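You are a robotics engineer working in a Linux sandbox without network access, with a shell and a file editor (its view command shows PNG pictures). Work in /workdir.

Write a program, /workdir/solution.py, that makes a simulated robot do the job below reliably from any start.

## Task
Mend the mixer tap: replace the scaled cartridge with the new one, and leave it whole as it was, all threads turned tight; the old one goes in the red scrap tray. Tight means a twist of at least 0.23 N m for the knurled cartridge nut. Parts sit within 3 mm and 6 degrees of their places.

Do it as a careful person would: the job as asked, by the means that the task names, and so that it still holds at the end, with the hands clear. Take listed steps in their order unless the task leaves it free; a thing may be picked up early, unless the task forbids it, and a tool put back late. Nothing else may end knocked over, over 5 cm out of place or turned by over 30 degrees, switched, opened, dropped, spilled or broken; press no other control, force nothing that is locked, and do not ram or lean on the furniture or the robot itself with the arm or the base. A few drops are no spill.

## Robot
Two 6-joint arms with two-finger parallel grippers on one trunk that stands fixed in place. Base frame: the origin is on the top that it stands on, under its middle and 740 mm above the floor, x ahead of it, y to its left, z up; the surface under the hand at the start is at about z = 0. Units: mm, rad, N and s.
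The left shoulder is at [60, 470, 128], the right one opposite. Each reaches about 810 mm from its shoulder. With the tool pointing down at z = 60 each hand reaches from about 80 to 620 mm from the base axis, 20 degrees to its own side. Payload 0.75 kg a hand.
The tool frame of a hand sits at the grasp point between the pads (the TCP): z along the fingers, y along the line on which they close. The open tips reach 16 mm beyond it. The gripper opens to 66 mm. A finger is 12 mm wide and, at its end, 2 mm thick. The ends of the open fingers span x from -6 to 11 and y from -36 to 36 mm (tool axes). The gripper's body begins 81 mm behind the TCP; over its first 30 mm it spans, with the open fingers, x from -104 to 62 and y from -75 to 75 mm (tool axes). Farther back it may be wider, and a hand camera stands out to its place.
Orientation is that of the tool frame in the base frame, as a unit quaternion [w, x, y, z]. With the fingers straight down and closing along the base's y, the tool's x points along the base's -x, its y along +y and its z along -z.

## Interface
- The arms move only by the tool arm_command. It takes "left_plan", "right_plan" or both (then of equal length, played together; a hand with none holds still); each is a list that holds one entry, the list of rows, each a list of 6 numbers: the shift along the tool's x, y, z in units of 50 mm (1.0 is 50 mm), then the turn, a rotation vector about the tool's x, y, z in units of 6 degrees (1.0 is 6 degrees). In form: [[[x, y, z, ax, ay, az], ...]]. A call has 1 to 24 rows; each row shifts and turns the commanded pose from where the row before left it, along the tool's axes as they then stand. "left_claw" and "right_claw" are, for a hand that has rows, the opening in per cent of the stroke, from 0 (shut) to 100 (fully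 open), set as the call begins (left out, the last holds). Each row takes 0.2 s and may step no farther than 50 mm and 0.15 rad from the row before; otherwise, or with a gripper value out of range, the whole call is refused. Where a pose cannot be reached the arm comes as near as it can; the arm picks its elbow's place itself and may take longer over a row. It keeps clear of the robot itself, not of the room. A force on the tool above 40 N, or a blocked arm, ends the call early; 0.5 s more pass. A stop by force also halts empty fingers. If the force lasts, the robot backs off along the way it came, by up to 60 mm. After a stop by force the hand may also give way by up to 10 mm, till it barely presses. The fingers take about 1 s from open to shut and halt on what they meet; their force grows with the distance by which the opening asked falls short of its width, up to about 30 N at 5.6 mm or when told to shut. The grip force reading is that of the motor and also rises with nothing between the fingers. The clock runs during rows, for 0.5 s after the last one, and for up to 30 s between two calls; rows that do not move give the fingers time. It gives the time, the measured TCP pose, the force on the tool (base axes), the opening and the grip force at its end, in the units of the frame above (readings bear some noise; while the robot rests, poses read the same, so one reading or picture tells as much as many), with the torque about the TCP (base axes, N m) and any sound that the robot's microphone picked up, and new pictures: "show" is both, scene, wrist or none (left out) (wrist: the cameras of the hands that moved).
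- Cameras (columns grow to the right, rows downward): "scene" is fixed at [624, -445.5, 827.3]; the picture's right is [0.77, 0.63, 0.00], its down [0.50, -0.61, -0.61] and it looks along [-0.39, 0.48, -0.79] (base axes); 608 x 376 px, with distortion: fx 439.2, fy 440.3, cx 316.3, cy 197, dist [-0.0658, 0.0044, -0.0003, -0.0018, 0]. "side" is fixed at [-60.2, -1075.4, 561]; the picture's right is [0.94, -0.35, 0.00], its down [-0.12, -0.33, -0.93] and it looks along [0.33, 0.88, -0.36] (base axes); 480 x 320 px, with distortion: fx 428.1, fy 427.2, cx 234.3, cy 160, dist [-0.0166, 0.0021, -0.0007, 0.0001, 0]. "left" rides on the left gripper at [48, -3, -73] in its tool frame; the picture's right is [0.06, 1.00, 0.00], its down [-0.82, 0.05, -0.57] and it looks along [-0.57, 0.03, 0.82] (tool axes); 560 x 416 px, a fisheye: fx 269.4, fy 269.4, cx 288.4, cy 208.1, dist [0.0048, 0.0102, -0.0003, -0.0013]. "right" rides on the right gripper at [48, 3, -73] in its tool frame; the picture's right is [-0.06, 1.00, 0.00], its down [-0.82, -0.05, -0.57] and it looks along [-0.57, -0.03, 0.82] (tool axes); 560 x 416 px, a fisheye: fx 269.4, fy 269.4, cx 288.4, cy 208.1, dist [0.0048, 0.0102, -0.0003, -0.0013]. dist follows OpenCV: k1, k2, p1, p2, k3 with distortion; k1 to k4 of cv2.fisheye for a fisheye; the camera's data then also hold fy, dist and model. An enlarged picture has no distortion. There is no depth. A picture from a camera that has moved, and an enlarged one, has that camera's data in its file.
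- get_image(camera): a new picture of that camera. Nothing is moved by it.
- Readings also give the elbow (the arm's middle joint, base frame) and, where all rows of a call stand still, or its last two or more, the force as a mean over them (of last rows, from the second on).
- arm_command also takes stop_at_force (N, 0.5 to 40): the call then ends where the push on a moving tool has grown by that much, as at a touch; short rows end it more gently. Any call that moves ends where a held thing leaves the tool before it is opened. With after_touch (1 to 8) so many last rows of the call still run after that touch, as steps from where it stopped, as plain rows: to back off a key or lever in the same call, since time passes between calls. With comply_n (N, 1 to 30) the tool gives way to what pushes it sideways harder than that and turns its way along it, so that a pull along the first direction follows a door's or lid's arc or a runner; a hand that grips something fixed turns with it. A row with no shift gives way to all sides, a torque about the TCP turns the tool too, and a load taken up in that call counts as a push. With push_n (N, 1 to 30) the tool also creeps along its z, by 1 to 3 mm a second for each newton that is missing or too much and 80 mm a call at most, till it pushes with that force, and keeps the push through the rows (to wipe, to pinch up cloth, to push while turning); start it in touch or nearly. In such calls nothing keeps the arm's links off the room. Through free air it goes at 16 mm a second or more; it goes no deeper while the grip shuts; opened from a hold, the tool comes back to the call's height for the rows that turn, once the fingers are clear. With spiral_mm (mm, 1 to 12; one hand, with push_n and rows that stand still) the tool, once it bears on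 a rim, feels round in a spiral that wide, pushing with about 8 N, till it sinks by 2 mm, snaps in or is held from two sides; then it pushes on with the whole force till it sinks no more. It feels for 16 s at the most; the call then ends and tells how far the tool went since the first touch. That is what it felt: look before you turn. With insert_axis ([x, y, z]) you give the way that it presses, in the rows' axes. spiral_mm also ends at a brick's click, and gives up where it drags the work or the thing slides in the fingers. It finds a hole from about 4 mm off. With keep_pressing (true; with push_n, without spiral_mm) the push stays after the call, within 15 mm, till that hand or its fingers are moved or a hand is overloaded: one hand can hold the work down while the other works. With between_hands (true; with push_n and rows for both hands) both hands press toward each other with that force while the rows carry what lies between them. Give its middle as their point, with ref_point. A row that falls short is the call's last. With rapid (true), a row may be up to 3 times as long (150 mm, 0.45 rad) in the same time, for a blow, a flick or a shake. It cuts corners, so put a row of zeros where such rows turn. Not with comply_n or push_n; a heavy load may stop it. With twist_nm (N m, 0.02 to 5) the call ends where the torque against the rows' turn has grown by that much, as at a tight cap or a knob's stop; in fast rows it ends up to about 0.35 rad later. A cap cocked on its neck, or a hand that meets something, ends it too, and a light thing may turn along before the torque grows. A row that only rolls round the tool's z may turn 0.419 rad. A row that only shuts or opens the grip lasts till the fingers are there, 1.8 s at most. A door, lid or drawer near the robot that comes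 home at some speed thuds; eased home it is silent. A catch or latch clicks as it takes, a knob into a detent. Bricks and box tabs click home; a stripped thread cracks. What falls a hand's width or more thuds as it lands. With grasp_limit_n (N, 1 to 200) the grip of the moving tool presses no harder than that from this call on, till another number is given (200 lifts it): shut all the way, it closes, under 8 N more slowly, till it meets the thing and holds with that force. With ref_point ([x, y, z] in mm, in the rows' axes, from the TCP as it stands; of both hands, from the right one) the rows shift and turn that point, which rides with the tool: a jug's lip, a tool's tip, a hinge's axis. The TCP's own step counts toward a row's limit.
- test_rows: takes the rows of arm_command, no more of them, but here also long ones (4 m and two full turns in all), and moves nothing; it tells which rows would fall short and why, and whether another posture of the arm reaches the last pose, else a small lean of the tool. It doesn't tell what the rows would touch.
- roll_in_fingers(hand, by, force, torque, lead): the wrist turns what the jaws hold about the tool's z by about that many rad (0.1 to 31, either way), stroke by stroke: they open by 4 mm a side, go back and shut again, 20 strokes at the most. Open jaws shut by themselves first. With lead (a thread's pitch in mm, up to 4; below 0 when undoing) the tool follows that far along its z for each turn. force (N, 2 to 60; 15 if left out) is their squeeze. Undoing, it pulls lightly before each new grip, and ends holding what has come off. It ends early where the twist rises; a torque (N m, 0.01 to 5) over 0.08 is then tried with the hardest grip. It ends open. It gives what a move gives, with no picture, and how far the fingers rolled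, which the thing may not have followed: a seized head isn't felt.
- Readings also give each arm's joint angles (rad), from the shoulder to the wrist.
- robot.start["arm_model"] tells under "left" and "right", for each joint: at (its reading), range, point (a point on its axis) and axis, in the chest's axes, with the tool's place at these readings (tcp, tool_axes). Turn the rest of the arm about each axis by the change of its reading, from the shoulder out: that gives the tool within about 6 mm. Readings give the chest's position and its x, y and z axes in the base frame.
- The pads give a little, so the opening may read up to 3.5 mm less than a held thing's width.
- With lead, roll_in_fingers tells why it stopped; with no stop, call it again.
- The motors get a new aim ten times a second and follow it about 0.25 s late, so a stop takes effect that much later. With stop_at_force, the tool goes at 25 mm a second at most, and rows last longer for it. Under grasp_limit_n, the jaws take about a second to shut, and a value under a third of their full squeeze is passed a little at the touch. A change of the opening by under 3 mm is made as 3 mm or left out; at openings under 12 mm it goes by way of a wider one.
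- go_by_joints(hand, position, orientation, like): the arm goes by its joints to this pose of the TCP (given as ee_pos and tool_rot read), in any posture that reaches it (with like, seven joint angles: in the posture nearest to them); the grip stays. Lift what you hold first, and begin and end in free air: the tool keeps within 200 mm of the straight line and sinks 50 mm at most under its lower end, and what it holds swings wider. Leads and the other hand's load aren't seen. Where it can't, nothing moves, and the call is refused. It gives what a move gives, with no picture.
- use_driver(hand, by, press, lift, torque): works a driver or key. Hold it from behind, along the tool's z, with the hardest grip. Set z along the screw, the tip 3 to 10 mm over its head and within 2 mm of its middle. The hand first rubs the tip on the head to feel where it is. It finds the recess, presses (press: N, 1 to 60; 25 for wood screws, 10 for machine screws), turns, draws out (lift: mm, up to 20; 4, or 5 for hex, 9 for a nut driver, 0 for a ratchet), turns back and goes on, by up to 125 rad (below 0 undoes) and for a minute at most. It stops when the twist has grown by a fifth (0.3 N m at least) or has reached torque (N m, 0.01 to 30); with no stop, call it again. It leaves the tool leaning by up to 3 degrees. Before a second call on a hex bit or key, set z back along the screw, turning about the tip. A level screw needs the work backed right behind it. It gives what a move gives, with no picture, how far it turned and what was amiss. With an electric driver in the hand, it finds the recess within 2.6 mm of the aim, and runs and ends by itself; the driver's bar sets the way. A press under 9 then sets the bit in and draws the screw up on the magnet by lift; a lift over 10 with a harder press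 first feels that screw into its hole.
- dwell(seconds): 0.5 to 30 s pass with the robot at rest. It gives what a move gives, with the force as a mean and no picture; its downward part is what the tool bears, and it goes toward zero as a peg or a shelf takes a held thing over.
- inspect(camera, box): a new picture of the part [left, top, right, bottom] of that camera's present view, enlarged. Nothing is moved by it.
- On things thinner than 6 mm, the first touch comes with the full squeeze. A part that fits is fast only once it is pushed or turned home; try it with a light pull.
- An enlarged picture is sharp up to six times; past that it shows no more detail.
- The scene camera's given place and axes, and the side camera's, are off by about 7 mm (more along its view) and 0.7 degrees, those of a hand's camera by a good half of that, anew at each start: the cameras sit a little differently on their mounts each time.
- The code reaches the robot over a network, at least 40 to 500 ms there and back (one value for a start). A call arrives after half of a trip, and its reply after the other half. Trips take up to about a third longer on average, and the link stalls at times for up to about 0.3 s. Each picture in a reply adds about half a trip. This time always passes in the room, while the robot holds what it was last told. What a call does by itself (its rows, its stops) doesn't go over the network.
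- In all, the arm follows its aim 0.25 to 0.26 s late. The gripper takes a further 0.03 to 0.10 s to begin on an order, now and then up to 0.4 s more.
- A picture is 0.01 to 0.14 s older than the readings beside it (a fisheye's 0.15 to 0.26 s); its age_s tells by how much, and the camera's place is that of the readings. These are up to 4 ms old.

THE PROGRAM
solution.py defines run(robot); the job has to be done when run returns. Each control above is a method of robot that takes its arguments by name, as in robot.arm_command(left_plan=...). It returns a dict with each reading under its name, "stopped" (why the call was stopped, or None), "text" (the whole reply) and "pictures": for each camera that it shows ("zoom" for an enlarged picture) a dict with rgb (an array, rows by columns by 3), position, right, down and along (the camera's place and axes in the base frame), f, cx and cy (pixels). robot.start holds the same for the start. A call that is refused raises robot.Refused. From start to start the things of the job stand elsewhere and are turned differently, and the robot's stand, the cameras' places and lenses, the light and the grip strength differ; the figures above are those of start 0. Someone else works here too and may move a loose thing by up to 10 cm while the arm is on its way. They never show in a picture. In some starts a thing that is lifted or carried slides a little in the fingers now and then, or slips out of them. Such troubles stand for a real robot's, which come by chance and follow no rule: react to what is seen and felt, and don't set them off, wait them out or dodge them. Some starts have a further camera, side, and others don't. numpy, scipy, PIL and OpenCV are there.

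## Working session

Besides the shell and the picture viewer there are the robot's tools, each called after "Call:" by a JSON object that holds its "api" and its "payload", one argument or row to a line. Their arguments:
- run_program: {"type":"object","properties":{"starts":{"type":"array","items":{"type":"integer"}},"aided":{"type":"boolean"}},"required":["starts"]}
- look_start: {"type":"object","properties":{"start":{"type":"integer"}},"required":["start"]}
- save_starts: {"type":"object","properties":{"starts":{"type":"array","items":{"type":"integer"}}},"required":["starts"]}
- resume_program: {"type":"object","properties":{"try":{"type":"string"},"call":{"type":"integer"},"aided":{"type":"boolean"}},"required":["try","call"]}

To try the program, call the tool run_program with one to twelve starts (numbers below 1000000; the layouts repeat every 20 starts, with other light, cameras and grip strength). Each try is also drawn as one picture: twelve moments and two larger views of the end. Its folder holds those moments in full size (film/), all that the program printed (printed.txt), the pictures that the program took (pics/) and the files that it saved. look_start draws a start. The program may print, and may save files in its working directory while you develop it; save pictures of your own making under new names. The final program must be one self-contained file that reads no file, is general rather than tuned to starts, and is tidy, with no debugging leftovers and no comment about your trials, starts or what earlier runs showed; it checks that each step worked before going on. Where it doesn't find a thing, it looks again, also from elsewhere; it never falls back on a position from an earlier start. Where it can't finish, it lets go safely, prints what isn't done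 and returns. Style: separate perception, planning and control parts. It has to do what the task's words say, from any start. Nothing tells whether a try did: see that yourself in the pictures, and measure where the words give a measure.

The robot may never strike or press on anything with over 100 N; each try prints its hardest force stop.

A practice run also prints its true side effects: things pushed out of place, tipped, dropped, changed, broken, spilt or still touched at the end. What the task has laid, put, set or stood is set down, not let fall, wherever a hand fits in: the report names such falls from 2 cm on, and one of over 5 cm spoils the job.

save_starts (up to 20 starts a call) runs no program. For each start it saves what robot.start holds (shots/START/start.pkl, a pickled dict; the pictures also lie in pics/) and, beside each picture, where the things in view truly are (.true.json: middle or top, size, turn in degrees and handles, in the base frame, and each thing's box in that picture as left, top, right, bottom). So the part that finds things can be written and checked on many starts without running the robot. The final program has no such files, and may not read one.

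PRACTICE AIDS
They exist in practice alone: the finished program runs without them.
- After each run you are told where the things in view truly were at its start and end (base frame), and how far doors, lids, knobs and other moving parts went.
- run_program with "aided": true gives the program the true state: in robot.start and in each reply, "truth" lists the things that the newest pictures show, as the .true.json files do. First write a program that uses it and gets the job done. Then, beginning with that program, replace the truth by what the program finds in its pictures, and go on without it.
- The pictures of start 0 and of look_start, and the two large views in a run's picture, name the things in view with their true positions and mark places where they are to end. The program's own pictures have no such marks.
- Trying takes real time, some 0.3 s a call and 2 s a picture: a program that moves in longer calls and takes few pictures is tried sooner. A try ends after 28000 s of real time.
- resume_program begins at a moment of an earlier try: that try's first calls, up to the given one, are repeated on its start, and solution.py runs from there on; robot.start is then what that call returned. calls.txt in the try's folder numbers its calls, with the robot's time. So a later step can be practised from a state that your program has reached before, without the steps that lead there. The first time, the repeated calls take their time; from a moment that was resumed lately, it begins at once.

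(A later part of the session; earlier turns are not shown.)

Call:
{"api": "run_program", "payload": {
  "starts": [84,85,86,87,88,89,90,91,92,93,94,95]
}}

```text
start 84: the program ran to its end; ended at 738 s after 506 calls; force stops 0; side effects: none; picture: runs/039_start84/film.png
truly, at the start (base frame, mm): new cartridge middle [268.0, 127.0, 38.0], turned -179.0 degrees; cartridge cover middle [270.0, -20.0, 124.0], turned -90.0 degrees; mixer lever middle [241.0, -20.0, 156.0], turned -90.0 degrees; mixer scrap top [205.0, -225.0, 13.0], turned -90.0 degrees; basin mixer tap middle [242.0, -20.0, 63.0], turned -90.0 degrees; tap leaflet middle [515.0, -146.0, 133.0], turned -91.0 degrees; grey work board middle [260.0, -20.0, 11.0], turned -90.0 degrees; red scrap tray middle [205.0, -225.0, 20.0], turned -90.0 degrees
truly, at the end (base frame, mm): new cartridge middle [271.0, -22.0, 130.0], turned 179.0 degrees; cartridge cover middle [271.0, -22.0, 124.0], turned -92.0 degrees; mixer lever middle [242.0, -21.0, 156.0], turned -92.0 degrees; scaled cartridge middle [203.0, -225.0, 42.0], turned -120.0 degrees; mixer scrap top [205.0, -225.0, 13.0], turned -90.0 degrees; tap leaflet middle [515.0, -146.0, 133.0], turned -91.0 degrees; red scrap tray middle [205.0, -225.0, 20.0], turned -90.0 degrees
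381 Trouble: the cover is not where it was
503 The tap is mended.
calls 507 pics 90 clock 737.8 real 885 cpu 37

start 85: the program ran to its end; ended at 803 s after 491 calls; force stops 0; side effects: none; picture: runs/039_start85/film.png
truly, at the start (base frame, mm): new cartridge middle [262.0, 220.0, 38.0], turned -61.0 degrees; cartridge cover middle [320.0, 30.0, 124.0], turned -90.0 degrees; mixer lever middle [291.0, 30.0, 156.0], turned -90.0 degrees; mixer scrap top [255.0, -175.0, 13.0], turned -90.0 degrees; basin mixer tap middle [292.0, 30.0, 63.0], turned -90.0 degrees; red scrap tray middle [255.0, -175.0, 20.0], turned -90.0 degrees; grey work board middle [310.0, 30.0, 11.0], turned -90.0 degrees; tap leaflet middle [574.0, -16.0, 133.0], turned -87.0 degrees
truly, at the end (base frame, mm): new cartridge middle [320.0, 32.0, 130.0], turned -179.0 degrees; cartridge cover middle [320.0, 32.0, 124.0], turned -88.0 degrees; mixer lever middle [291.0, 32.0, 156.0], turned -89.0 degrees; scaled cartridge middle [253.0, -177.0, 42.0], turned -120.0 degrees; mixer scrap top [255.0, -174.0, 13.0], turned -90.0 degrees; red scrap tray middle [255.0, -174.0, 20.0], turned -90.0 degrees; basin mixer tap middle [292.0, 32.0, 63.0], turned -89.0 degrees
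488 The tap is mended.
calls 492 pics 86 clock 803.3 real 943 cpu 31

start 86: the program ran to its end; ended at 693 s after 499 calls; force stops 0; side effects: none; picture: runs/039_start86/film.png
truly, at the start (base frame, mm): new cartridge middle [312.0, 222.0, 38.0], turned 139.0 degrees; cartridge cover middle [320.0, 30.0, 124.0], turned -90.0 degrees; mixer lever middle [291.0, 30.0, 156.0], turned -90.0 degrees; mixer scrap top [255.0, -175.0, 13.0], turned -90.0 degrees; red scrap tray middle [255.0, -175.0, 20.0], turned -90.0 degrees; basin mixer tap middle [292.0, 30.0, 63.0], turned -90.0 degrees; grey work board middle [310.0, 30.0, 11.0], turned -90.0 degrees; tap leaflet middle [587.0, -52.0, 133.0], turned -87.0 degrees
truly, at the end (base frame, mm): new cartridge middle [320.0, 31.0, 130.0], turned 90.0 degrees; cartridge cover middle [320.0, 31.0, 124.0], turned -90.0 degrees; mixer lever middle [291.0, 31.0, 156.0], turned -89.0 degrees; scaled cartridge middle [253.0, -175.0, 42.0], turned -149.0 degrees; mixer scrap top [255.0, -175.0, 13.0], turned -90.0 degrees; red scrap tray middle [255.0, -175.0, 20.0], turned -90.0 degrees; basin mixer tap middle [291.0, 31.0, 63.0], turned -90.0 degrees
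496 The tap is mended.
calls 500 pics 86 clock 693.1 real 859 cpu 31

start 87: the program ran to its end; ended at 959 s after 513 calls; force stops 1, the hardest at 40 N; side effects: none; picture: runs/039_start87/film.png
truly, at the start (base frame, mm): new cartridge middle [414.0, 66.0, 38.0], turned -7.0 degrees; cartridge cover middle [320.0, 30.0, 124.0], turned -90.0 degrees; mixer lever middle [291.0, 30.0, 156.0], turned -90.0 degrees; mixer scrap top [255.0, -175.0, 13.0], turned -90.0 degrees; red scrap tray middle [255.0, -175.0, 20.0], turned -90.0 degrees; basin mixer tap middle [292.0, 30.0, 63.0], turned -90.0 degrees; grey work board middle [310.0, 30.0, 11.0], turned -90.0 degrees; tap leaflet middle [574.0, 52.0, 133.0], turned -93.0 degrees
truly, at the end (base frame, mm): new cartridge middle [317.0, 30.0, 130.0], turned -4.0 degrees; cartridge cover middle [317.0, 30.0, 124.0], turned -94.0 degrees; mixer lever middle [288.0, 32.0, 156.0], turned -95.0 degrees; scaled cartridge middle [254.0, -173.0, 42.0], turned -150.0 degrees; mixer scrap top [255.0, -175.0, 13.0], turned -90.0 degrees; red scrap tray middle [255.0, -175.0, 20.0], turned -90.0 degrees; tap leaflet middle [574.0, 52.0, 133.0], turned -93.0 degrees; basin mixer tap middle [289.0, 31.0, 63.0], turned -94.0 degrees
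437 Trouble: the lever is not where it was
510 The tap is mended.
calls 514 pics 93 clock 958.5 real 1046 cpu 38

start 88: the program ran to its end; ended at 761 s after 527 calls; force stops 0; side effects: none; picture: runs/039_start88/film.png
truly, at the start (base frame, mm): new cartridge middle [403.0, 228.0, 38.0], turned 4.0 degrees; cartridge cover middle [370.0, 30.0, 124.0], turned -90.0 degrees; mixer lever middle [341.0, 30.0, 156.0], turned -90.0 degrees; mixer scrap top [305.0, -175.0, 13.0], turned -90.0 degrees; basin mixer tap middle [342.0, 30.0, 63.0], turned -90.0 degrees; red scrap tray middle [305.0, -175.0, 20.0], turned -90.0 degrees; grey work board middle [360.0, 30.0, 11.0], turned -90.0 degrees; tap leaflet middle [646.0, 16.0, 133.0], turned -89.0 degrees
truly, at the end (base frame, mm): new cartridge middle [369.0, 30.0, 130.0], turned -91.0 degrees; cartridge cover middle [369.0, 31.0, 124.0], turned -90.0 degrees; mixer lever middle [340.0, 31.0, 156.0], turned -91.0 degrees; scaled cartridge middle [306.0, -177.0, 42.0], turned -124.0 degrees; mixer scrap top [305.0, -175.0, 13.0], turned -90.0 degrees; red scrap tray middle [305.0, -175.0, 20.0], turned -90.0 degrees; basin mixer tap middle [340.0, 31.0, 63.0], turned -91.0 degrees
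199 Trouble: the fingers did not close squarely on the old cartridge
524 The tap is mended.
calls 528 pics 89 clock 760.9 real 943 cpu 32

start 89: the program ran to its end; ended at 738 s after 508 calls; force stops 0; side effects: none; picture: runs/039_start89/film.png
truly, at the start (base frame, mm): new cartridge middle [350.0, 163.0, 38.0], turned -45.0 degrees; cartridge cover middle [370.0, 30.0, 124.0], turned -90.0 degrees; mixer lever middle [341.0, 30.0, 156.0], turned -90.0 degrees; mixer scrap top [305.0, -175.0, 13.0], turned -90.0 degrees; basin mixer tap middle [342.0, 30.0, 63.0], turned -90.0 degrees; red scrap tray middle [305.0, -175.0, 20.0], turned -90.0 degrees; grey work board middle [360.0, 30.0, 11.0], turned -90.0 degrees; tap leaflet middle [626.0, 43.0, 133.0], turned -94.0 degrees
truly, at the end (base frame, mm): new cartridge middle [369.0, 31.0, 130.0], turned -90.0 degrees; cartridge cover middle [369.0, 31.0, 124.0], turned -88.0 degrees; mixer lever middle [340.0, 32.0, 156.0], turned -91.0 degrees; scaled cartridge middle [304.0, -176.0, 42.0], turned -120.0 degrees; mixer scrap top [305.0, -175.0, 13.0], turned -90.0 degrees; red scrap tray middle [305.0, -175.0, 20.0], turned -90.0 degrees; basin mixer tap middle [341.0, 31.0, 63.0], turned -90.0 degrees
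273 Trouble: the nut is not where it was
505 The tap is mended.
calls 509 pics 90 clock 737.9 real 899 cpu 35

start 90: the program ran to its end; ended at 776 s after 538 calls; force stops 0; side effects: none; picture: runs/039_start90/film.png
truly, at the start (base frame, mm): new cartridge middle [298.0, 102.0, 38.0], turned -80.0 degrees; cartridge cover middle [320.0, -20.0, 124.0], turned -90.0 degrees; mixer lever middle [291.0, -20.0, 156.0], turned -90.0 degrees; mixer scrap top [255.0, -225.0, 13.0], turned -90.0 degrees; basin mixer tap middle [292.0, -20.0, 63.0], turned -90.0 degrees; red scrap tray middle [255.0, -225.0, 20.0], turned -90.0 degrees; grey work board middle [310.0, -20.0, 11.0], turned -90.0 degrees; tap leaflet middle [583.0, -63.0, 133.0], turned -90.0 degrees
truly, at the end (base frame, mm): new cartridge middle [321.0, -21.0, 130.0], turned -91.0 degrees; cartridge cover middle [320.0, -21.0, 124.0], turned -95.0 degrees; knurled cartridge nut middle [321.0, -22.0, 121.0], turned 108.0 degrees; mixer lever middle [292.0, -19.0, 156.0], turned -95.0 degrees; scaled cartridge middle [255.0, -224.0, 42.0], turned -120.0 degrees; mixer scrap top [255.0, -225.0, 13.0], turned -90.0 degrees; red scrap tray middle [255.0, -225.0, 20.0], turned -90.0 degrees; tap leaflet middle [583.0, -63.0, 133.0], turned -90.0 degrees
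277 Trouble: the nut is not where it was
535 The tap is mended.
calls 539 pics 92 clock 775.9 real 923 cpu 39

start 91: the program ran to its end; ended at 789 s after 494 calls; force stops 0; side effects: none; picture: runs/039_start91/film.png
truly, at the start (base frame, mm): new cartridge middle [207.0, 204.0, 38.0], turned -143.0 degrees; cartridge cover middle [220.0, -20.0, 124.0], turned -90.0 degrees; mixer lever middle [191.0, -20.0, 156.0], turned -90.0 degrees; mixer scrap top [155.0, -225.0, 13.0], turned -90.0 degrees; basin mixer tap middle [192.0, -20.0, 63.0], turned -90.0 degrees; tap leaflet middle [487.0, -27.0, 133.0], turned -87.0 degrees; grey work board middle [210.0, -20.0, 11.0], turned -90.0 degrees; red scrap tray middle [155.0, -225.0, 20.0], turned -90.0 degrees
truly, at the end (base frame, mm): new cartridge middle [220.0, -20.0, 130.0], turned -180.0 degrees; cartridge cover middle [220.0, -20.0, 124.0], turned -90.0 degrees; mixer lever middle [191.0, -20.0, 156.0], turned -91.0 degrees; scaled cartridge middle [157.0, -226.0, 42.0], turned 30.0 degrees; mixer scrap top [155.0, -225.0, 13.0], turned -90.0 degrees; red scrap tray middle [155.0, -225.0, 20.0], turned -90.0 degrees; tap leaflet middle [487.0, -27.0, 133.0], turned -87.0 degrees
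491 The tap is mended.
calls 495 pics 86 clock 788.8 real 944 cpu 31

start 92: the program ran to its end; ended at 816 s after 495 calls; force stops 0; side effects: none; picture: runs/039_start92/film.png
truly, at the start (base frame, mm): new cartridge middle [375.0, 217.0, 38.0], turned 170.0 degrees; cartridge cover middle [320.0, 30.0, 124.0], turned -90.0 degrees; mixer lever middle [291.0, 30.0, 156.0], turned -90.0 degrees; mixer scrap top [255.0, -175.0, 13.0], turned -90.0 degrees; basin mixer tap middle [292.0, 30.0, 63.0], turned -90.0 degrees; red scrap tray middle [255.0, -175.0, 20.0], turned -90.0 degrees; grey work board middle [310.0, 30.0, 11.0], turned -90.0 degrees; tap leaflet middle [578.0, 24.0, 133.0], turned -89.0 degrees
truly, at the end (base frame, mm): new cartridge middle [321.0, 33.0, 130.0], turned -90.0 degrees; cartridge cover middle [321.0, 32.0, 124.0], turned -91.0 degrees; mixer lever middle [293.0, 32.0, 156.0], turned -90.0 degrees; scaled cartridge middle [252.0, -169.0, 42.0], turned -121.0 degrees; mixer scrap top [255.0, -175.0, 13.0], turned -90.0 degrees; red scrap tray middle [255.0, -175.0, 20.0], turned -90.0 degrees; basin mixer tap middle [293.0, 32.0, 63.0], turned -90.0 degrees
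492 The tap is mended.
calls 496 pics 86 clock 815.9 real 979 cpu 30

start 93: the program ran to its end; ended at 753 s after 489 calls; force stops 0; side effects: none; picture: runs/039_start93/film.png
truly, at the start (base frame, mm): new cartridge middle [410.0, 56.0, 38.0], turned 136.0 degrees; cartridge cover middle [320.0, 30.0, 124.0], turned -90.0 degrees; mixer lever middle [291.0, 30.0, 156.0], turned -90.0 degrees; mixer scrap top [255.0, -175.0, 13.0], turned -90.0 degrees; basin mixer tap middle [292.0, 30.0, 63.0], turned -90.0 degrees; red scrap tray middle [255.0, -175.0, 20.0], turned -90.0 degrees; grey work board middle [310.0, 30.0, 11.0], turned -90.0 degrees; tap leaflet middle [581.0, 38.0, 133.0], turned -90.0 degrees
truly, at the end (base frame, mm): cartridge cover middle [321.0, 32.0, 124.0], turned -89.0 degrees; mixer lever middle [291.0, 31.0, 156.0], turned -89.0 degrees; scaled cartridge middle [259.0, -175.0, 42.0], turned -128.0 degrees; mixer scrap top [255.0, -174.0, 13.0], turned -90.0 degrees; red scrap tray middle [255.0, -174.0, 20.0], turned -90.0 degrees; basin mixer tap middle [292.0, 31.0, 63.0], turned -89.0 degrees
486 The tap is mended.
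calls 490 pics 86 clock 753.4 real 935 cpu 31

start 94: the program ran to its end; ended at 793 s after 508 calls; force stops 0; side effects: none; picture: runs/039_start94/film.png
truly, at the start (base frame, mm): new cartridge middle [196.0, 178.0, 38.0], turned -100.0 degrees; cartridge cover middle [220.0, -20.0, 124.0], turned -90.0 degrees; mixer lever middle [191.0, -20.0, 156.0], turned -90.0 degrees; mixer scrap top [155.0, -225.0, 13.0], turned -90.0 degrees; basin mixer tap middle [192.0, -20.0, 63.0], turned -90.0 degrees; tap leaflet middle [481.0, 21.0, 133.0], turned -91.0 degrees; grey work board middle [210.0, -20.0, 11.0], turned -90.0 degrees; red scrap tray middle [155.0, -225.0, 20.0], turned -90.0 degrees
truly, at the end (base frame, mm): new cartridge middle [220.0, -20.0, 130.0], turned 179.0 degrees; cartridge cover middle [220.0, -21.0, 124.0], turned -90.0 degrees; mixer lever middle [191.0, -20.0, 156.0], turned -91.0 degrees; scaled cartridge middle [154.0, -225.0, 42.0], turned 120.0 degrees; mixer scrap top [155.0, -225.0, 13.0], turned -90.0 degrees; red scrap tray middle [155.0, -225.0, 20.0], turned -90.0 degrees
505 The tap is mended.
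calls 509 pics 86 clock 792.8 real 930 cpu 31

start 95: the program ran to its end; ended at 749 s after 491 calls; force stops 1, the hardest at 40 N; side effects: none; picture: runs/039_start95/film.png
truly, at the start (base frame, mm): new cartridge middle [415.0, -1.0, 38.0], turned 121.0 degrees; cartridge cover middle [320.0, 30.0, 124.0], turned -90.0 degrees; mixer lever middle [291.0, 30.0, 156.0], turned -90.0 degrees; mixer scrap top [255.0, -175.0, 13.0], turned -90.0 degrees; basin mixer tap middle [292.0, 30.0, 63.0], turned -90.0 degrees; red scrap tray middle [255.0, -175.0, 20.0], turned -90.0 degrees; grey work board middle [310.0, 30.0, 11.0], turned -90.0 degrees; tap leaflet middle [585.0, 49.0, 133.0], turned -92.0 degrees
truly, at the end (base frame, mm): new cartridge middle [320.0, 31.0, 130.0], turned 179.0 degrees; cartridge cover middle [320.0, 31.0, 124.0], turned -96.0 degrees; mixer lever middle [292.0, 32.0, 156.0], turned -91.0 degrees; scaled cartridge middle [254.0, -170.0, 42.0], turned -152.0 degrees; mixer scrap top [255.0, -174.0, 13.0], turned -90.0 degrees; red scrap tray middle [255.0, -174.0, 20.0], turned -90.0 degrees
27 Trouble: the lever was held up as it was lifted
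488 The tap is mended.
calls 492 pics 89 clock 748.9 real 889 cpu 44
```

```bash
cd /workdir/src; cat rep.py; python3 rep.py 39 2>&1 | head -70; ls ../runs | tail -20; cp -r /workdir/src /workdir/src_bak4
```

```text
from t_lib import *
# compact report of runs: rep.py 31 [starts]
for d in sorted(glob.glob(f'/workdir/runs/{int(sys.argv[1]):03d}_start*'),key=lambda d:int(d.split('start')[1])):
    s=d.split('start')[1]
    if sys.argv[2:] and s not in sys.argv[2:]: continue
    L=open(d+'/trace.txt').read().split('\n'); print('==',s)
    tw=[l.split('Tz')[1].split()[0] for l in L if 'roll(-0.025' in l]
    for l in L:
        t=' '.join(l.split())
        if 'PRINT' in t or 'press(' in t or 'follow_tap' in t or ('!!' in t and 'heard: snap' not in t and 'heard: pop' not in t and 'torque grew' not in t): print('  ',t[:150])
    low=[(l.split()[0],l.split('measure ')[1].split('[')[0]) for l in L if 'measure ' in l and 0.4<float(l.split('[')[0].split()[-1])<0.58]
    print('   twists',' '.join(tw),'| bear',[l.split('bear(')[1].split(')')[0] for l in L if 'bear(-' in l][-1:],'| low',' '.join(a+':'+b.strip() for a,b in low))
== 84
   381 PRINT Trouble: the cover is not where it was
   503 PRINT The tap is mended.
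   twists 0.23 0.38 0.45 | bear ['-16'] | low 3:scrap tray 0.44 3:scrap tray 0.51 275:nut 0.54
== 85
   488 PRINT The tap is mended.
   twists 0.24 0.30 0.42 0.43 | bear ['-20'] | low 3:scrap tray 0.57 3:scrap tray 0.57
== 86
   496 PRINT The tap is mended.
   twists 0.27 0.34 0.38 0.44 | bear ['-16'] | low 211:scrap tray 0.55
== 87
   365 follow_tap(camera)
   437 PRINT Trouble: the lever is not where it was
   478 !! the left tool went since the first touch: [0.1, 0.5, -11.4] | stopped in row 8 (left hand): it sank and bears again, or is held from two sides;
   478 press(6) {'spiral_mm': 3} [ -3. 0.5 145.5] y-4 t2.4
   510 PRINT The tap is mended.
   twists 0.24 0.32 0.42 | bear ['-22'] | low 445:lever 0.41 445:lever 0.43 445:lever 0.46
== 88
   199 PRINT Trouble: the fingers did not close squarely on the old cartridge
   524 PRINT The tap is mended.
   twists 0.26 0.50 | bear ['-14'] | low 231:scrap tray 0.57
== 89
   193 follow_tap(camera)
   273 PRINT Trouble: the nut is not where it was
   505 PRINT The tap is mended.
   twists 0.11 0.27 0.30 0.36 0.42 | bear ['-14'] | low 193:tap 0.47 193:tap 0.46 279:nut 0.52
== 90
   2 follow_tap(camera)
   277 PRINT Trouble: the nut is not where it was
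   481 follow_tap(camera)
   535 PRINT The tap is mended.
   twists 0.26 0.32 0.34 0.42 | bear ['-14'] | low 2:tap 0.56 2:tap 0.56 282:nut 0.46 425:cover 0.43 428:cover 0.49 428:cover 0.47 428:cover 0.45 481:tap 0.53 481:tap 0.45
== 91
   491 PRINT The tap is mended.
   twists 0.22 0.30 0.35 0.39 | bear ['-14'] | low 3:scrap tray 0.56 3:scrap tray 0.55
== 92
   492 PRINT The tap is mended.
   twists 0.20 0.26 0.35 0.41 | bear ['-18'] | low 3:scrap tray 0.53
== 93
   486 PRINT The tap is mended.
   twists 0.23 0.35 0.43 | bear ['-18'] | low 6:new cartridge 0.41
== 94
   505 PRINT The tap is mended.
   twists 0.24 0.34 0.38 0.49 | bear ['-18'] | low 3:scrap tray 0.56 3:scrap tray 0.54
== 95
   27 !! stopped in row 3 (left hand): the force on the tool passed its limit at 40 N (the readings are from after the stop); the commanded pose is now t
   27 PRINT Trouble: the lever was held up as it was lifted
   488 PRINT The tap is mended.
   twists 0.21 0.34 0.32 0.30 0.19 0.25 0.35 0.40 | bear ['-20'] | low 11:new cartridge 0.48 11:new cartridge 0.42 11:new cartridge 0.48 49:lever 0.52 49:lever 0.53
035_start76
035_start77
035_start78
035_start79
035_start80
035_start81
035_start82
035_start83
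039_start84
039_start85
039_start86
039_start87
039_start88
039_start89
039_start90
039_start91
039_start92
039_start93
039_start94
039_start95
```

```bash
cd /workdir/runs; sed -n 1,60p 039_start95/trace.txt | cut -c1-260; echo ......; grep -n '!!' 039_start87/trace.txt | cut -c1-260
```

```text
0 survey()
0   locate W b 1.00/225 t 0.74/165 d[-12.6   7.8   2.2  -0.8  -1.6   1.1] tap [0.1 0.4] 0.4
0   locate W b 1.00/225 t 0.74/165 d[-0.  -0.3  0.1  0.  -0.  -0. ] tap [0.1 0.2] 0.4
0   locate W b 0.98/144 t 0.88/228 d[-11.9   0.6   0.5   0.5  -1.2  -0.1] tap [ 0.8 -1.1] -0.4
0   locate W b 0.98/144 t 0.88/226 d[ 0.  -0.3 -0.1  0.  -0.   0. ] tap [ 0.8 -1.3] -0.6
0   locate W b 1.00/226 t 0.64/143 d[-44.    6.7   3.3  -0.1  -7.4   0.7] tap [-0.1 -1.9] -1.2
0   locate W b 1.00/225 t 0.74/166 d[ 0.2  3.2 -0.7 -0.3  0.   0. ] tap [ 0.3 -0.8] 0.5
0   locate W b 0.97/142 t 0.51/130 d[-16.8   8.5  -0.8  -1.2  -2.8  -0.4] tap [ 0.9 -0. ] 2.4
0   locate W b 0.98/144 t 0.88/225 d[-4.  -0.9  1.3  0.2 -0.6  0.1] tap [ 1. -1.] 0.5
0   locate W b 1.00/225 t 0.74/165 d[ 12.3 -25.8   2.2   2.6   2.9  -0.4] tap [0.1 0.4] 0.4
0   locate W b 1.00/225 t 0.74/165 d[ 0.  -0.2  0.1  0.   0.  -0. ] tap [0.1 0.2] 0.4
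0   locate W b 0.97/149 t 0.27/68 d[ 18.5 -20.7  17.    4.5   5.2   1.5] tap [-1.   0.4] 0.1
0   locate W b 0.97/148 t 0.41/104 d[ 1.3  0.1 -2.  -0.2  0.  -0.1] tap [-1.7  2.3] 0.8
0   locate W b 1.00/225 t 0.74/165 d[10.8 -2.3  2.3  0.4  3.   0.8] tap [0.1 0.3] 0.4
0   locate W b 1.00/225 t 0.74/165 d[ 0.  -0.2  0.   0.   0.  -0. ] tap [0.1 0.2] 0.4
0   locate W b 0.98/144 t 0.88/228 d[ 9.5 -9.6  0.5  1.6  1.   3. ] tap [ 0.7 -1. ] -0.3
0   locate W b 0.98/144 t 0.88/226 d[ 0.1 -0.4 -0.2  0.   0.   0. ] tap [ 0.7 -1.3] -0.5
0 seek(left hand,scrap tray)
2   locate W b 1.00/225 t 0.71/158 d[ 0.1  0.1  0.   0.1 -0.1  0.1] tap [0.1 0.1] 0.3
3   measure scrap tray 1.00 [ -65.9 -202.8    9. ] y-0 t0.0 d[-0.9  1.2  0.   0.   0.  -0.1]
3   measure scrap tray 0.72 [ -64.1 -203.     9. ] y-0 t0.0 d[-1.1  1.   0.   0.   0.   5.7]
3   measure scrap tray 1.00 [ -66.8 -202.8    9. ] y-0 t0.0 d[-3.8  1.2  0.   0.   0.  -5.9]
3   recognise(camera,scrap tray) [ -69. -168.   25.] True
3 seek(left hand,new cartridge)
5   locate W b 1.00/225 t 0.73/163 d[ 0.1  0.1 -0.  -0.   0.  -0.1] tap [0.2 0.2] 0.4
6   measure new cartridge 0.13 [ -99. -214.   13.] y-6 t0.0 d[0. 0. 0. 0. 0. 0.]
6   measure new cartridge 0.23 [ -99. -210.   13.] y0 t0.0 d[0. 0. 0. 0. 0. 0.]
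6   measure new cartridge 0.16 [ -99. -210.   13.] y6 t0.0 d[0. 0. 0. 0. 0. 0.]
6   measure new cartridge 0.06 [ -98.2 -198.9   25.5] y-92 t90.0 d[0. 0. 0. 0. 0. 0.]
6   measure new cartridge 0.04 [ -48.2 -248.1   25.5] y172 t90.0 d[0. 0. 0. 0. 0. 0.]
6   measure new cartridge 0.06 [ -88.4 -199.7   25.5] y-103 t90.0 d[0. 0. 0. 0. 0. 0.]
6   recognise(camera,new cartridge) [ -93. -246.   25.] False
7   measure new cartridge 0.16 [-154.  370.    0.] y0 t0.0 d[0. 0. 0. 0. 0. 0.]
7   measure new cartridge 0.17 [-152.  370.    0.] y11 t0.0 d[0. 0. 0. 0. 0. 0.]
7   measure new cartridge 0.16 [-154.  370.    0.] y-6 t0.0 d[0. 0. 0. 0. 0. 0.]
7   measure new cartridge 0.11 [-203.1  357.    12.5] y-149 t90.0 d[0. 0. 0. 0. 0. 0.]
7   measure new cartridge 0.11 [-204.7  359.4   12.5] y-143 t90.0 d[0. 0. 0. 0. 0. 0.]
7   measure new cartridge 0.17 [-202.5  361.7   12.5] y-138 t90.0 d[0. 0. 0. 0. 0. 0.]
7   recognise(camera,new cartridge) [-186.  366.   25.] False
8   measure new cartridge 0.07 [ -99. -207.   13.] y-6 t0.0 d[0. 0. 0. 0. 0. 0.]
8   measure new cartridge 0.21 [ -97. -141.   13.] y-40 t0.0 d[0. 0. 0. 0. 0. 0.]
8   measure new cartridge 0.10 [ -99. -147.   13.] y0 t0.0 d[0. 0. 0. 0. 0. 0.]
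8   measure new cartridge 0.00 [ -50.2 -163.1   25.5] y172 t90.0 d[0. 0. 0. 0. 0. 0.]
8   measure new cartridge 0.00 [ -95.3 -213.9   25.5] y97 t90.0 d[0. 0. 0. 0. 0. 0.]
8   measure new cartridge 0.00 [ -90.4 -207.3   25.5] y103 t90.0 d[0. 0. 0. 0. 0. 0.]
8   recognise(camera,new cartridge) [ -99. -165.   25.] False
8 seek(right hand,new cartridge)
10   locate W b 0.98/145 t 0.87/224 d[-0.3  0.6  0.2 -0.1 -0.1 -0. ] tap [ 0.6 -1.1] 0.1
11   measure new cartridge 0.99 [ 96.1 -31.    9. ] y-56 t0.0 d[  0.1  -0.    0.    0.    0.  -15.3]
11   measure new cartridge 0.98 [ 96.1 -31.    9. ] y-56 t0.0 d[  0.1  -0.    0.    0.    0.  -10. ]
11   measure new cartridge 0.99 [ 96.1 -31.    9. ] y-56 t0.0 d[  0.1  -0.    0.    0.    0.  -21. ]
11   measure new cartridge 0.48 [141.3 -54.4  21.5] y143 t90.0 d[0. 0. 0. 0. 0. 0.]
11   measure new cartridge 0.42 [148.3 -10.   21.5] y-166 t90.0 d[0. 0. 0. 0. 0. 0.]
11   measure new cartridge 0.48 [137.5 -58.7  21.5] y138 t90.0 d[0. 0. 0. 0. 0. 0.]
11   recognise(camera,new cartridge) [ 90. -39.  25.] True
11 move(lever)
11   pick(lever)
11     approach(left hand,lever,[ 1.7 -0.9 22.8])
14       travel(left hand,[  2.3  -1.9 207.8],64) miss [-1.  -0.3  2.1 -0.3 -0.1 -0.2] q [ 1.08  0.5   0.94 -0.07  1.55  0.63]
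17       locate W b 0.99/196 t 0.85/340 d[ 1.7 -3.2  0.2 -0.1 -0.2  0.2] tap [-0.4 -0.9] -0.0
......
45:22       !! heard: pop
269:360     !! stopped in row 19 (left hand): the torque grew by the amount asked; the commanded pose is now the measured one
371:478       !! the left tool went since the first touch: [0.1, 0.5, -11.4] | stopped in row 8 (left hand): it sank and bears again, or is held from two sides; the commanded pose is now the measured one
392:504     !! heard: snap | stopped in row 2 (left hand): the force on the tool passed its limit at 40 N (the readings are from after the stop); the commanded pose is now the measured one
```

```bash
cd /workdir/runs; sed -n 60,100p 039_start95/trace.txt | cut -c1-260; echo ......; sed -n 330,400p 039_start87/trace.txt | cut -c1-260
```

```text
17       locate W b 0.99/196 t 0.85/340 d[ 1.7 -3.2  0.2 -0.1 -0.2  0.2] tap [-0.4 -0.9] -0.0
17       measure lever 0.81 [ -0.1  -0.8 144.9] y-1 t0.5 d[ 0.3  0.1 -0.1  0.4 -0.4 -0.6]
18       creep [  1.5  -1.8 185.7] True: 4.7/20/1.1 0.9/1/2.1
20       locate z b 1.00/40 t 0.87/170 d[-0.1 -0.2  0.1  0.   0.2  0. ] tap [-0.4 -0.9] -0.0
20       measure lever 0.83 [ -0.1  -0.9 144.9] y-0 t0.3 d[ 0.  -0.1  0.  -0.3  0.1  0.2]
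23       creep [  1.5  -1.8 167.7] True: 0.8/19/2.2 0.9/10/1.0 0.4/4/0.5 0.1/-0/0.3
24     set_fingers(0) -> 39.1 at [  1.2  -1.9 167.4]
25     bear(6) [  1.1  -1.8 167.5] F-10
26       !! heard: pop
26     tug(50) [  4.3  -6.1 180.5]
27       !! stopped in row 3 (left hand): the force on the tool passed its limit at 40 N (the readings are from after the stop); the commanded pose is now the measured one
27     creep [ -0.1  -0.9 184.9] False: 6.1/-27/2.1[F-13] 9.5/-12/3.6
27 PRINT Trouble: the lever was held up as it was lifted
27 recover()
29   creep [  5.3  -8.7 182.5] True: 0.0/-10/0.0 1.6/-5/0.6 0.4/-0/0.1
31   travel(left hand,[ 60.8 158.5  86.5]) miss [-0.3  0.5 -0.9 -0.   0.1 -0.3] q [ 0.72  0.21  1.79  0.03  0.96 -0.27]
33   creep [ 60. 160.  23.] True: 0.6/42/0.3 0.5/17/0.2 0.2/-0/0.3
38   creep [ 60.  160.    8.5] False: 0.2/14/0.3 1.1/8/0.1 1.0/3/0.5 1.1/2/0.4[F12] 1.2/2/0.6[F15]
39   set_fingers(64) -> 64.2 at [ 60.9 158.4  32.2]
43   creep [ 60.9 158.4  50.2] True: 0.0/-18/0.0 1.5/-15/0.3 0.5/-7/1.2 3.4/-2/0.7 0.3/2/0.2
45   creep [ 61.2 158.4  89.3] True: 0.0/-37/0.0 2.7/-2/0.4 0.6/2/0.7
46 travel(left hand,[ 61.  159.3 200. ],66) miss [-0.9 -0.2  1.3  0.1  0.2 -0. ] q [ 0.74  0.19  1.42 -0.01  1.46  0.05]
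46 seek(left hand,lever)
48   locate W b 0.98/122 t 0.89/116 d[-1.2  0.9  0.1 -0.2 -0.   0.1] tap [ 1.4 -0.3] -0.6
49   measure lever 0.91 [ 59.3 159.6   9. ] y-30 t0.0 d[-0.2 -0.5  0.   0.   0.  -1.8]
49   measure lever 0.91 [ 59.3 159.6   9. ] y-30 t0.0 d[-0.6 -0.1  0.   0.   0.   3.9]
49   measure lever 0.91 [ 59.3 159.6   9. ] y-30 t0.0 d[-1.4 -1.1  0.   0.   0.  -7.5]
49   measure lever 0.40 [ 52.1 157.1  29. ] y-41 t90.0 d[0. 0. 0. 0. 0. 0.]
49   measure lever 0.52 [ 27.9 211.3  29. ] y141 t90.0 d[-5.   3.2  0.   0.   0.  -0. ]
49   measure lever 0.28 [ 51.5 151.4  29. ] y-47 t90.0 d[0. 0. 0. 0. 0. 0.]
49   measure lever 0.28 [  3.  184.7  29. ] y139 t90.0 d[0. 0. 0. 0. 0. 0.]
49   measure lever 0.53 [  3.3 176.9  29. ] y158 t90.0 d[-0.5  0.8  0.  -0.   0.   2.4]
49   measure lever 0.28 [  2.6 185.3  29. ] y133 t90.0 d[0. 0. 0. 0. 0. 0.]
49   measure lever 0.66 [ 61.7 158.8  31. ] y-90 t180.0 d[ 0.2 -1.3  0.   0.   0.  -1.1]
49   measure lever 0.58 [ 60.  158.2  31. ] y180 t180.0 d[-1.9  2.6  0.   0.   0.   3.8]
49   measure lever 0.33 [ 54.7 170.7  31. ] y0 t180.0 d[0. 0. 0. 0. 0. 0.]
49   recognise(camera,lever) [ 42. 180.  25.] True
49 move(cover)
49   pick(cover)
49     approach(left hand,cover,[ 0.9 -1.6 30.3])
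50       travel(left hand,[  2.3  -1.9 201.3],66) miss [-0.7  0.2 -0.5 -0.6  0.2 -0.1] q [ 1.06  0.47  1.   -0.01  1.5   0.04]
......
437 recover()
438   set_fingers(66) -> 65.9 at [ 58.6 164.1  48.2]
441   creep [ 58.6 164.1  80. ] True: 0.0/-32/0.0 2.3/-24/0.3 1.2/-12/0.3 1.3/-0/0.3
441 stand_up(lever)
442   travel(left hand,[ 56.7 163.9 200. ],66) miss [ 0.7 -0.6  0.7 -0.2  0.1 -0.4] q [ 0.73  0.23  1.37 -0.05  1.58  0.11]
442   seek(left hand,lever)
444     locate W b 0.99/129 t 0.89/104 d[ 0.8 -1.2  0.4  0.1 -0.3  0.2] tap [-1.8 -0.9] -3.4
445     measure lever 0.87 [ 55.7 182.6   9. ] y-7 t0.0 d[ 0.8  0.5  0.   0.   0.  -0.9]
445     measure lever 0.87 [ 55.6 182.6   9. ] y-7 t0.0 d[-0.8  1.4  0.   0.   0.   4.8]
445     measure lever 0.87 [ 55.7 182.6   9. ] y-7 t0.0 d[ 0.7 -0.4  0.   0.   0.  -6.6]
445     measure lever 0.41 [ 50.4 177.1  29. ] y-18 t90.0 d[0. 0. 0. 0. 0. 0.]
445     measure lever 0.43 [ 51.8 181.8  29. ] y-13 t90.0 d[0. 0. 0. 0. 0. 0.]
445     measure lever 0.22 [  3.7 205.   29. ] y170 t90.0 d[0. 0. 0. 0. 0. 0.]
445     measure lever 0.23 [ -4.6 182.   29. ] y162 t90.0 d[0. 0. 0. 0. 0. 0.]
445     measure lever 0.18 [ -6.2 183.1  29. ] y156 t90.0 d[0. 0. 0. 0. 0. 0.]
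445     measure lever 0.30 [ 53.  193.4  29. ] y7 t90.0 d[0. 0. 0. 0. 0. 0.]
445     measure lever 0.77 [ 55.6 182.9  31. ] y0 t180.0 d[-1.3 -1.2  0.   0.  -0.  -0.9]
445     measure lever 0.46 [ 56.4 181.2  31. ] y0 t180.0 d[0. 0. 0. 0. 0. 0.]
445     measure lever 0.25 [ 51. 189.  31.] y0 t180.0 d[0. 0. 0. 0. 0. 0.]
445     recognise(camera,lever) [ 42. 189.  25.] True
445 move(lever)
445   pick(lever)
445     approach(left hand,lever,[ 1.7 -0.9 22.8])
446       travel(left hand,[ 57.2 181.5  86.8],64) miss [-2.2  0.7 -3.   0.2  0.2  0.3] q [ 0.69  0.2   1.8  -0.05  1.06  0.15]
449       locate W b 0.61/62 t 0.96/85 d[-0.8  0.5 -0.2 -0.1  0.  -0.1] tap [-2.  -1.1] -3.8
449       measure lever 0.76 [ 55.7 182.6   9. ] y-7 t0.0 d[ 0.1  0.   0.   0.   0.  -0.3]
452       creep [ 57.3 181.5  49.8] True: 1.2/40/0.4 1.1/21/0.3 1.1/2/0.2 0.5/-2/0.3
454       locate z b 1.00/26 t 0.00/0 d[-0.5 -0.  -0.5  0.   0.1 -0. ] tap [-2.  -1.1] -3.8
454       measure lever 0.79 [ 54.6 182.4   9. ] y-7 t0.0 d[-1.1 -0.2  0.   0.   0.   0.2]
457       creep [ 56.2 181.3  31.8] True: 0.9/16/0.5 0.5/11/0.4 0.5/6/0.3 0.1/0/0.3
458     set_fingers(0) -> 39.2 at [ 56.  181.5  30.7]
461     creep [ 54.6 182.4  64. ] True: 0.0/-55/0.0 3.0/-27/1.6 2.2/-2/0.5 0.6/1/0.6
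463   travel(left hand,[ -0.5  -2.  206.7]) miss [-2.3  1.1 -0.7 -0.1  0.4 -0.1] q [ 1.06  0.53  0.88 -0.11  1.67  0.56]
466   locate W b 0.87/103 t 0.73/173 d[ 0.2  0.4 -1.  -0.1 -0.7 -0.2] tap [-2.2 -0.1] -3.8
466   measure lever 0.80 [  1.6  -1.9 184.5] y-4 t1.1 d[-0.2  0.2  0.2  0.3 -0.2 -0.2] inhand [2.5 0.2 8.1]
466   insert(left hand,[  0.   0. 145.])
468     creep [ -2.2  -0.1 169. ] True: 4.2/16/1.1 0.7/10/1.1 0.3/1/1.5
470     locate z b 1.00/15 t 0.55/60 d[-0.2 -0.2  0.  -0.   0.2  0. ] tap [-2.2 -0.1] -3.8
470     measure lever 0.85 [ -2.6  -0.5 169.8] y-3 t1.4 d[ 0.  0. -0.  0.  0. -0.] inhand [2.6 0.2 8.1]
474     creep [ -2.2  -0.1 162. ] True: 0.5/8/1.5 0.4/7/1.6 0.8/2/1.8 0.8/1/1.7 0.4/-1/1.7
477     creep [ -2.2  -0.1 145.5] False: 0.4/15/1.7 0.6/14/2.1 0.6/12/2.1[F13]
478       !! the left tool went since the first touch: [0.1, 0.5, -11.4] | stopped in row 8 (left hand): it sank and bears again, or is held from two sides; the commanded pose is now the measured one
478     press(6) {'spiral_mm': 3} [ -3.    0.5 145.5] y-4 t2.4
479   set_fingers(64) -> 64.1 at [ -1.   -2.3 167. ]
482   creep [ -1.   -2.3 185. ] True: 0.0/-18/0.0 2.0/-12/0.4 0.7/-4/0.1 0.3/1/0.3
483   creep [ -1.1  -2.  207.7] True: 0.0/-22/0.0 1.0/2/0.7
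485   locate z b 1.00/65 t 0.70/136 d[-0.  -0.9  0.   0.4 -0.1  0.2] tap [-2.2 -0.1] -3.8
485   measure lever 0.78 [ -1.8  -0.  146.1] y-5 t0.7 d[ 1.2 -0.4  0.6 -1.6 -0.3 -1. ]
485 press_home()
486   travel(left hand,[ -0.1  -3.5 208.5],66) miss [ 0.2  1.4 -3.5  0.3  0.4 -0.1] q [ 1.05  0.66  0.63 -0.05  1.89  0.09]
489   locate W b 0.99/190 t 0.82/323 d[-0.9 -0.2 -0.1 -0.1 -0.3 -0.2] tap [-2.5 -0.6] -4.1
489   measure lever 0.81 [ -2.3  -0.5 146.1] y-6 t0.4 d[ 0.2  0.1  1.1  0.4 -0.2 -0.8]
490   set_fingers(14) -> 14.0 at [ -1.   -5.3 212.7]
495   creep [ -0.4  -4.  186.5] True: 1.4/26/0.7 0.5/22/0.2 0.2/14/0.9 1.1/-0/2.0 1.1/1/2.0 0.4/1/1.7
496   bear(-6) [  0.1  -3.8 183.7] F7
497   bear(-8) [  0.2  -4.  183.6] F4
498   bear(-10) [  0.2  -4.  183.6] F10
499   bear(-12) [  0.2  -4.  183.4] F22
500   bear(-14) [  0.2  -3.9 183.5] F25
501   bear(-16) [  0.1  -3.8 183.6] F21
502   bear(-18) [  0.1  -3.8 183.5] F17
503   bear(-20) [  0.2  -3.9 183.4] F21
504     !! heard: snap | stopped in row 2 (left hand): the force on the tool passed its limit at 40 N (the readings are from after the stop); the commanded pose is now the measured one
504   bear(-22) [ -0.1  -3.6 182.7] F12
505   bear(0) [ -0.   -3.6 182.7] F10
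507   creep [ -0.4  -4.  208.5] True: 0.6/-26/1.8[F10] 0.1/-15/0.2 1.7/-1/0.3
508   set_fingers(66) -> 65.5 at [ -0.6  -2.6 209.1]
510   locate z b 1.00/58 t 0.77/154 d[ 0.4 -0.3  1.2  0.   0.4  0.1] tap [-2.5 -0.6] -4.1
510   measure lever 0.86 [ -2.2  -0.4 145. ] y-6 t0.3 d[ 0.2  0.1 -1.1 -0.   0.2 -0. ]
510 PRINT The tap is mended.
510 recover()
```

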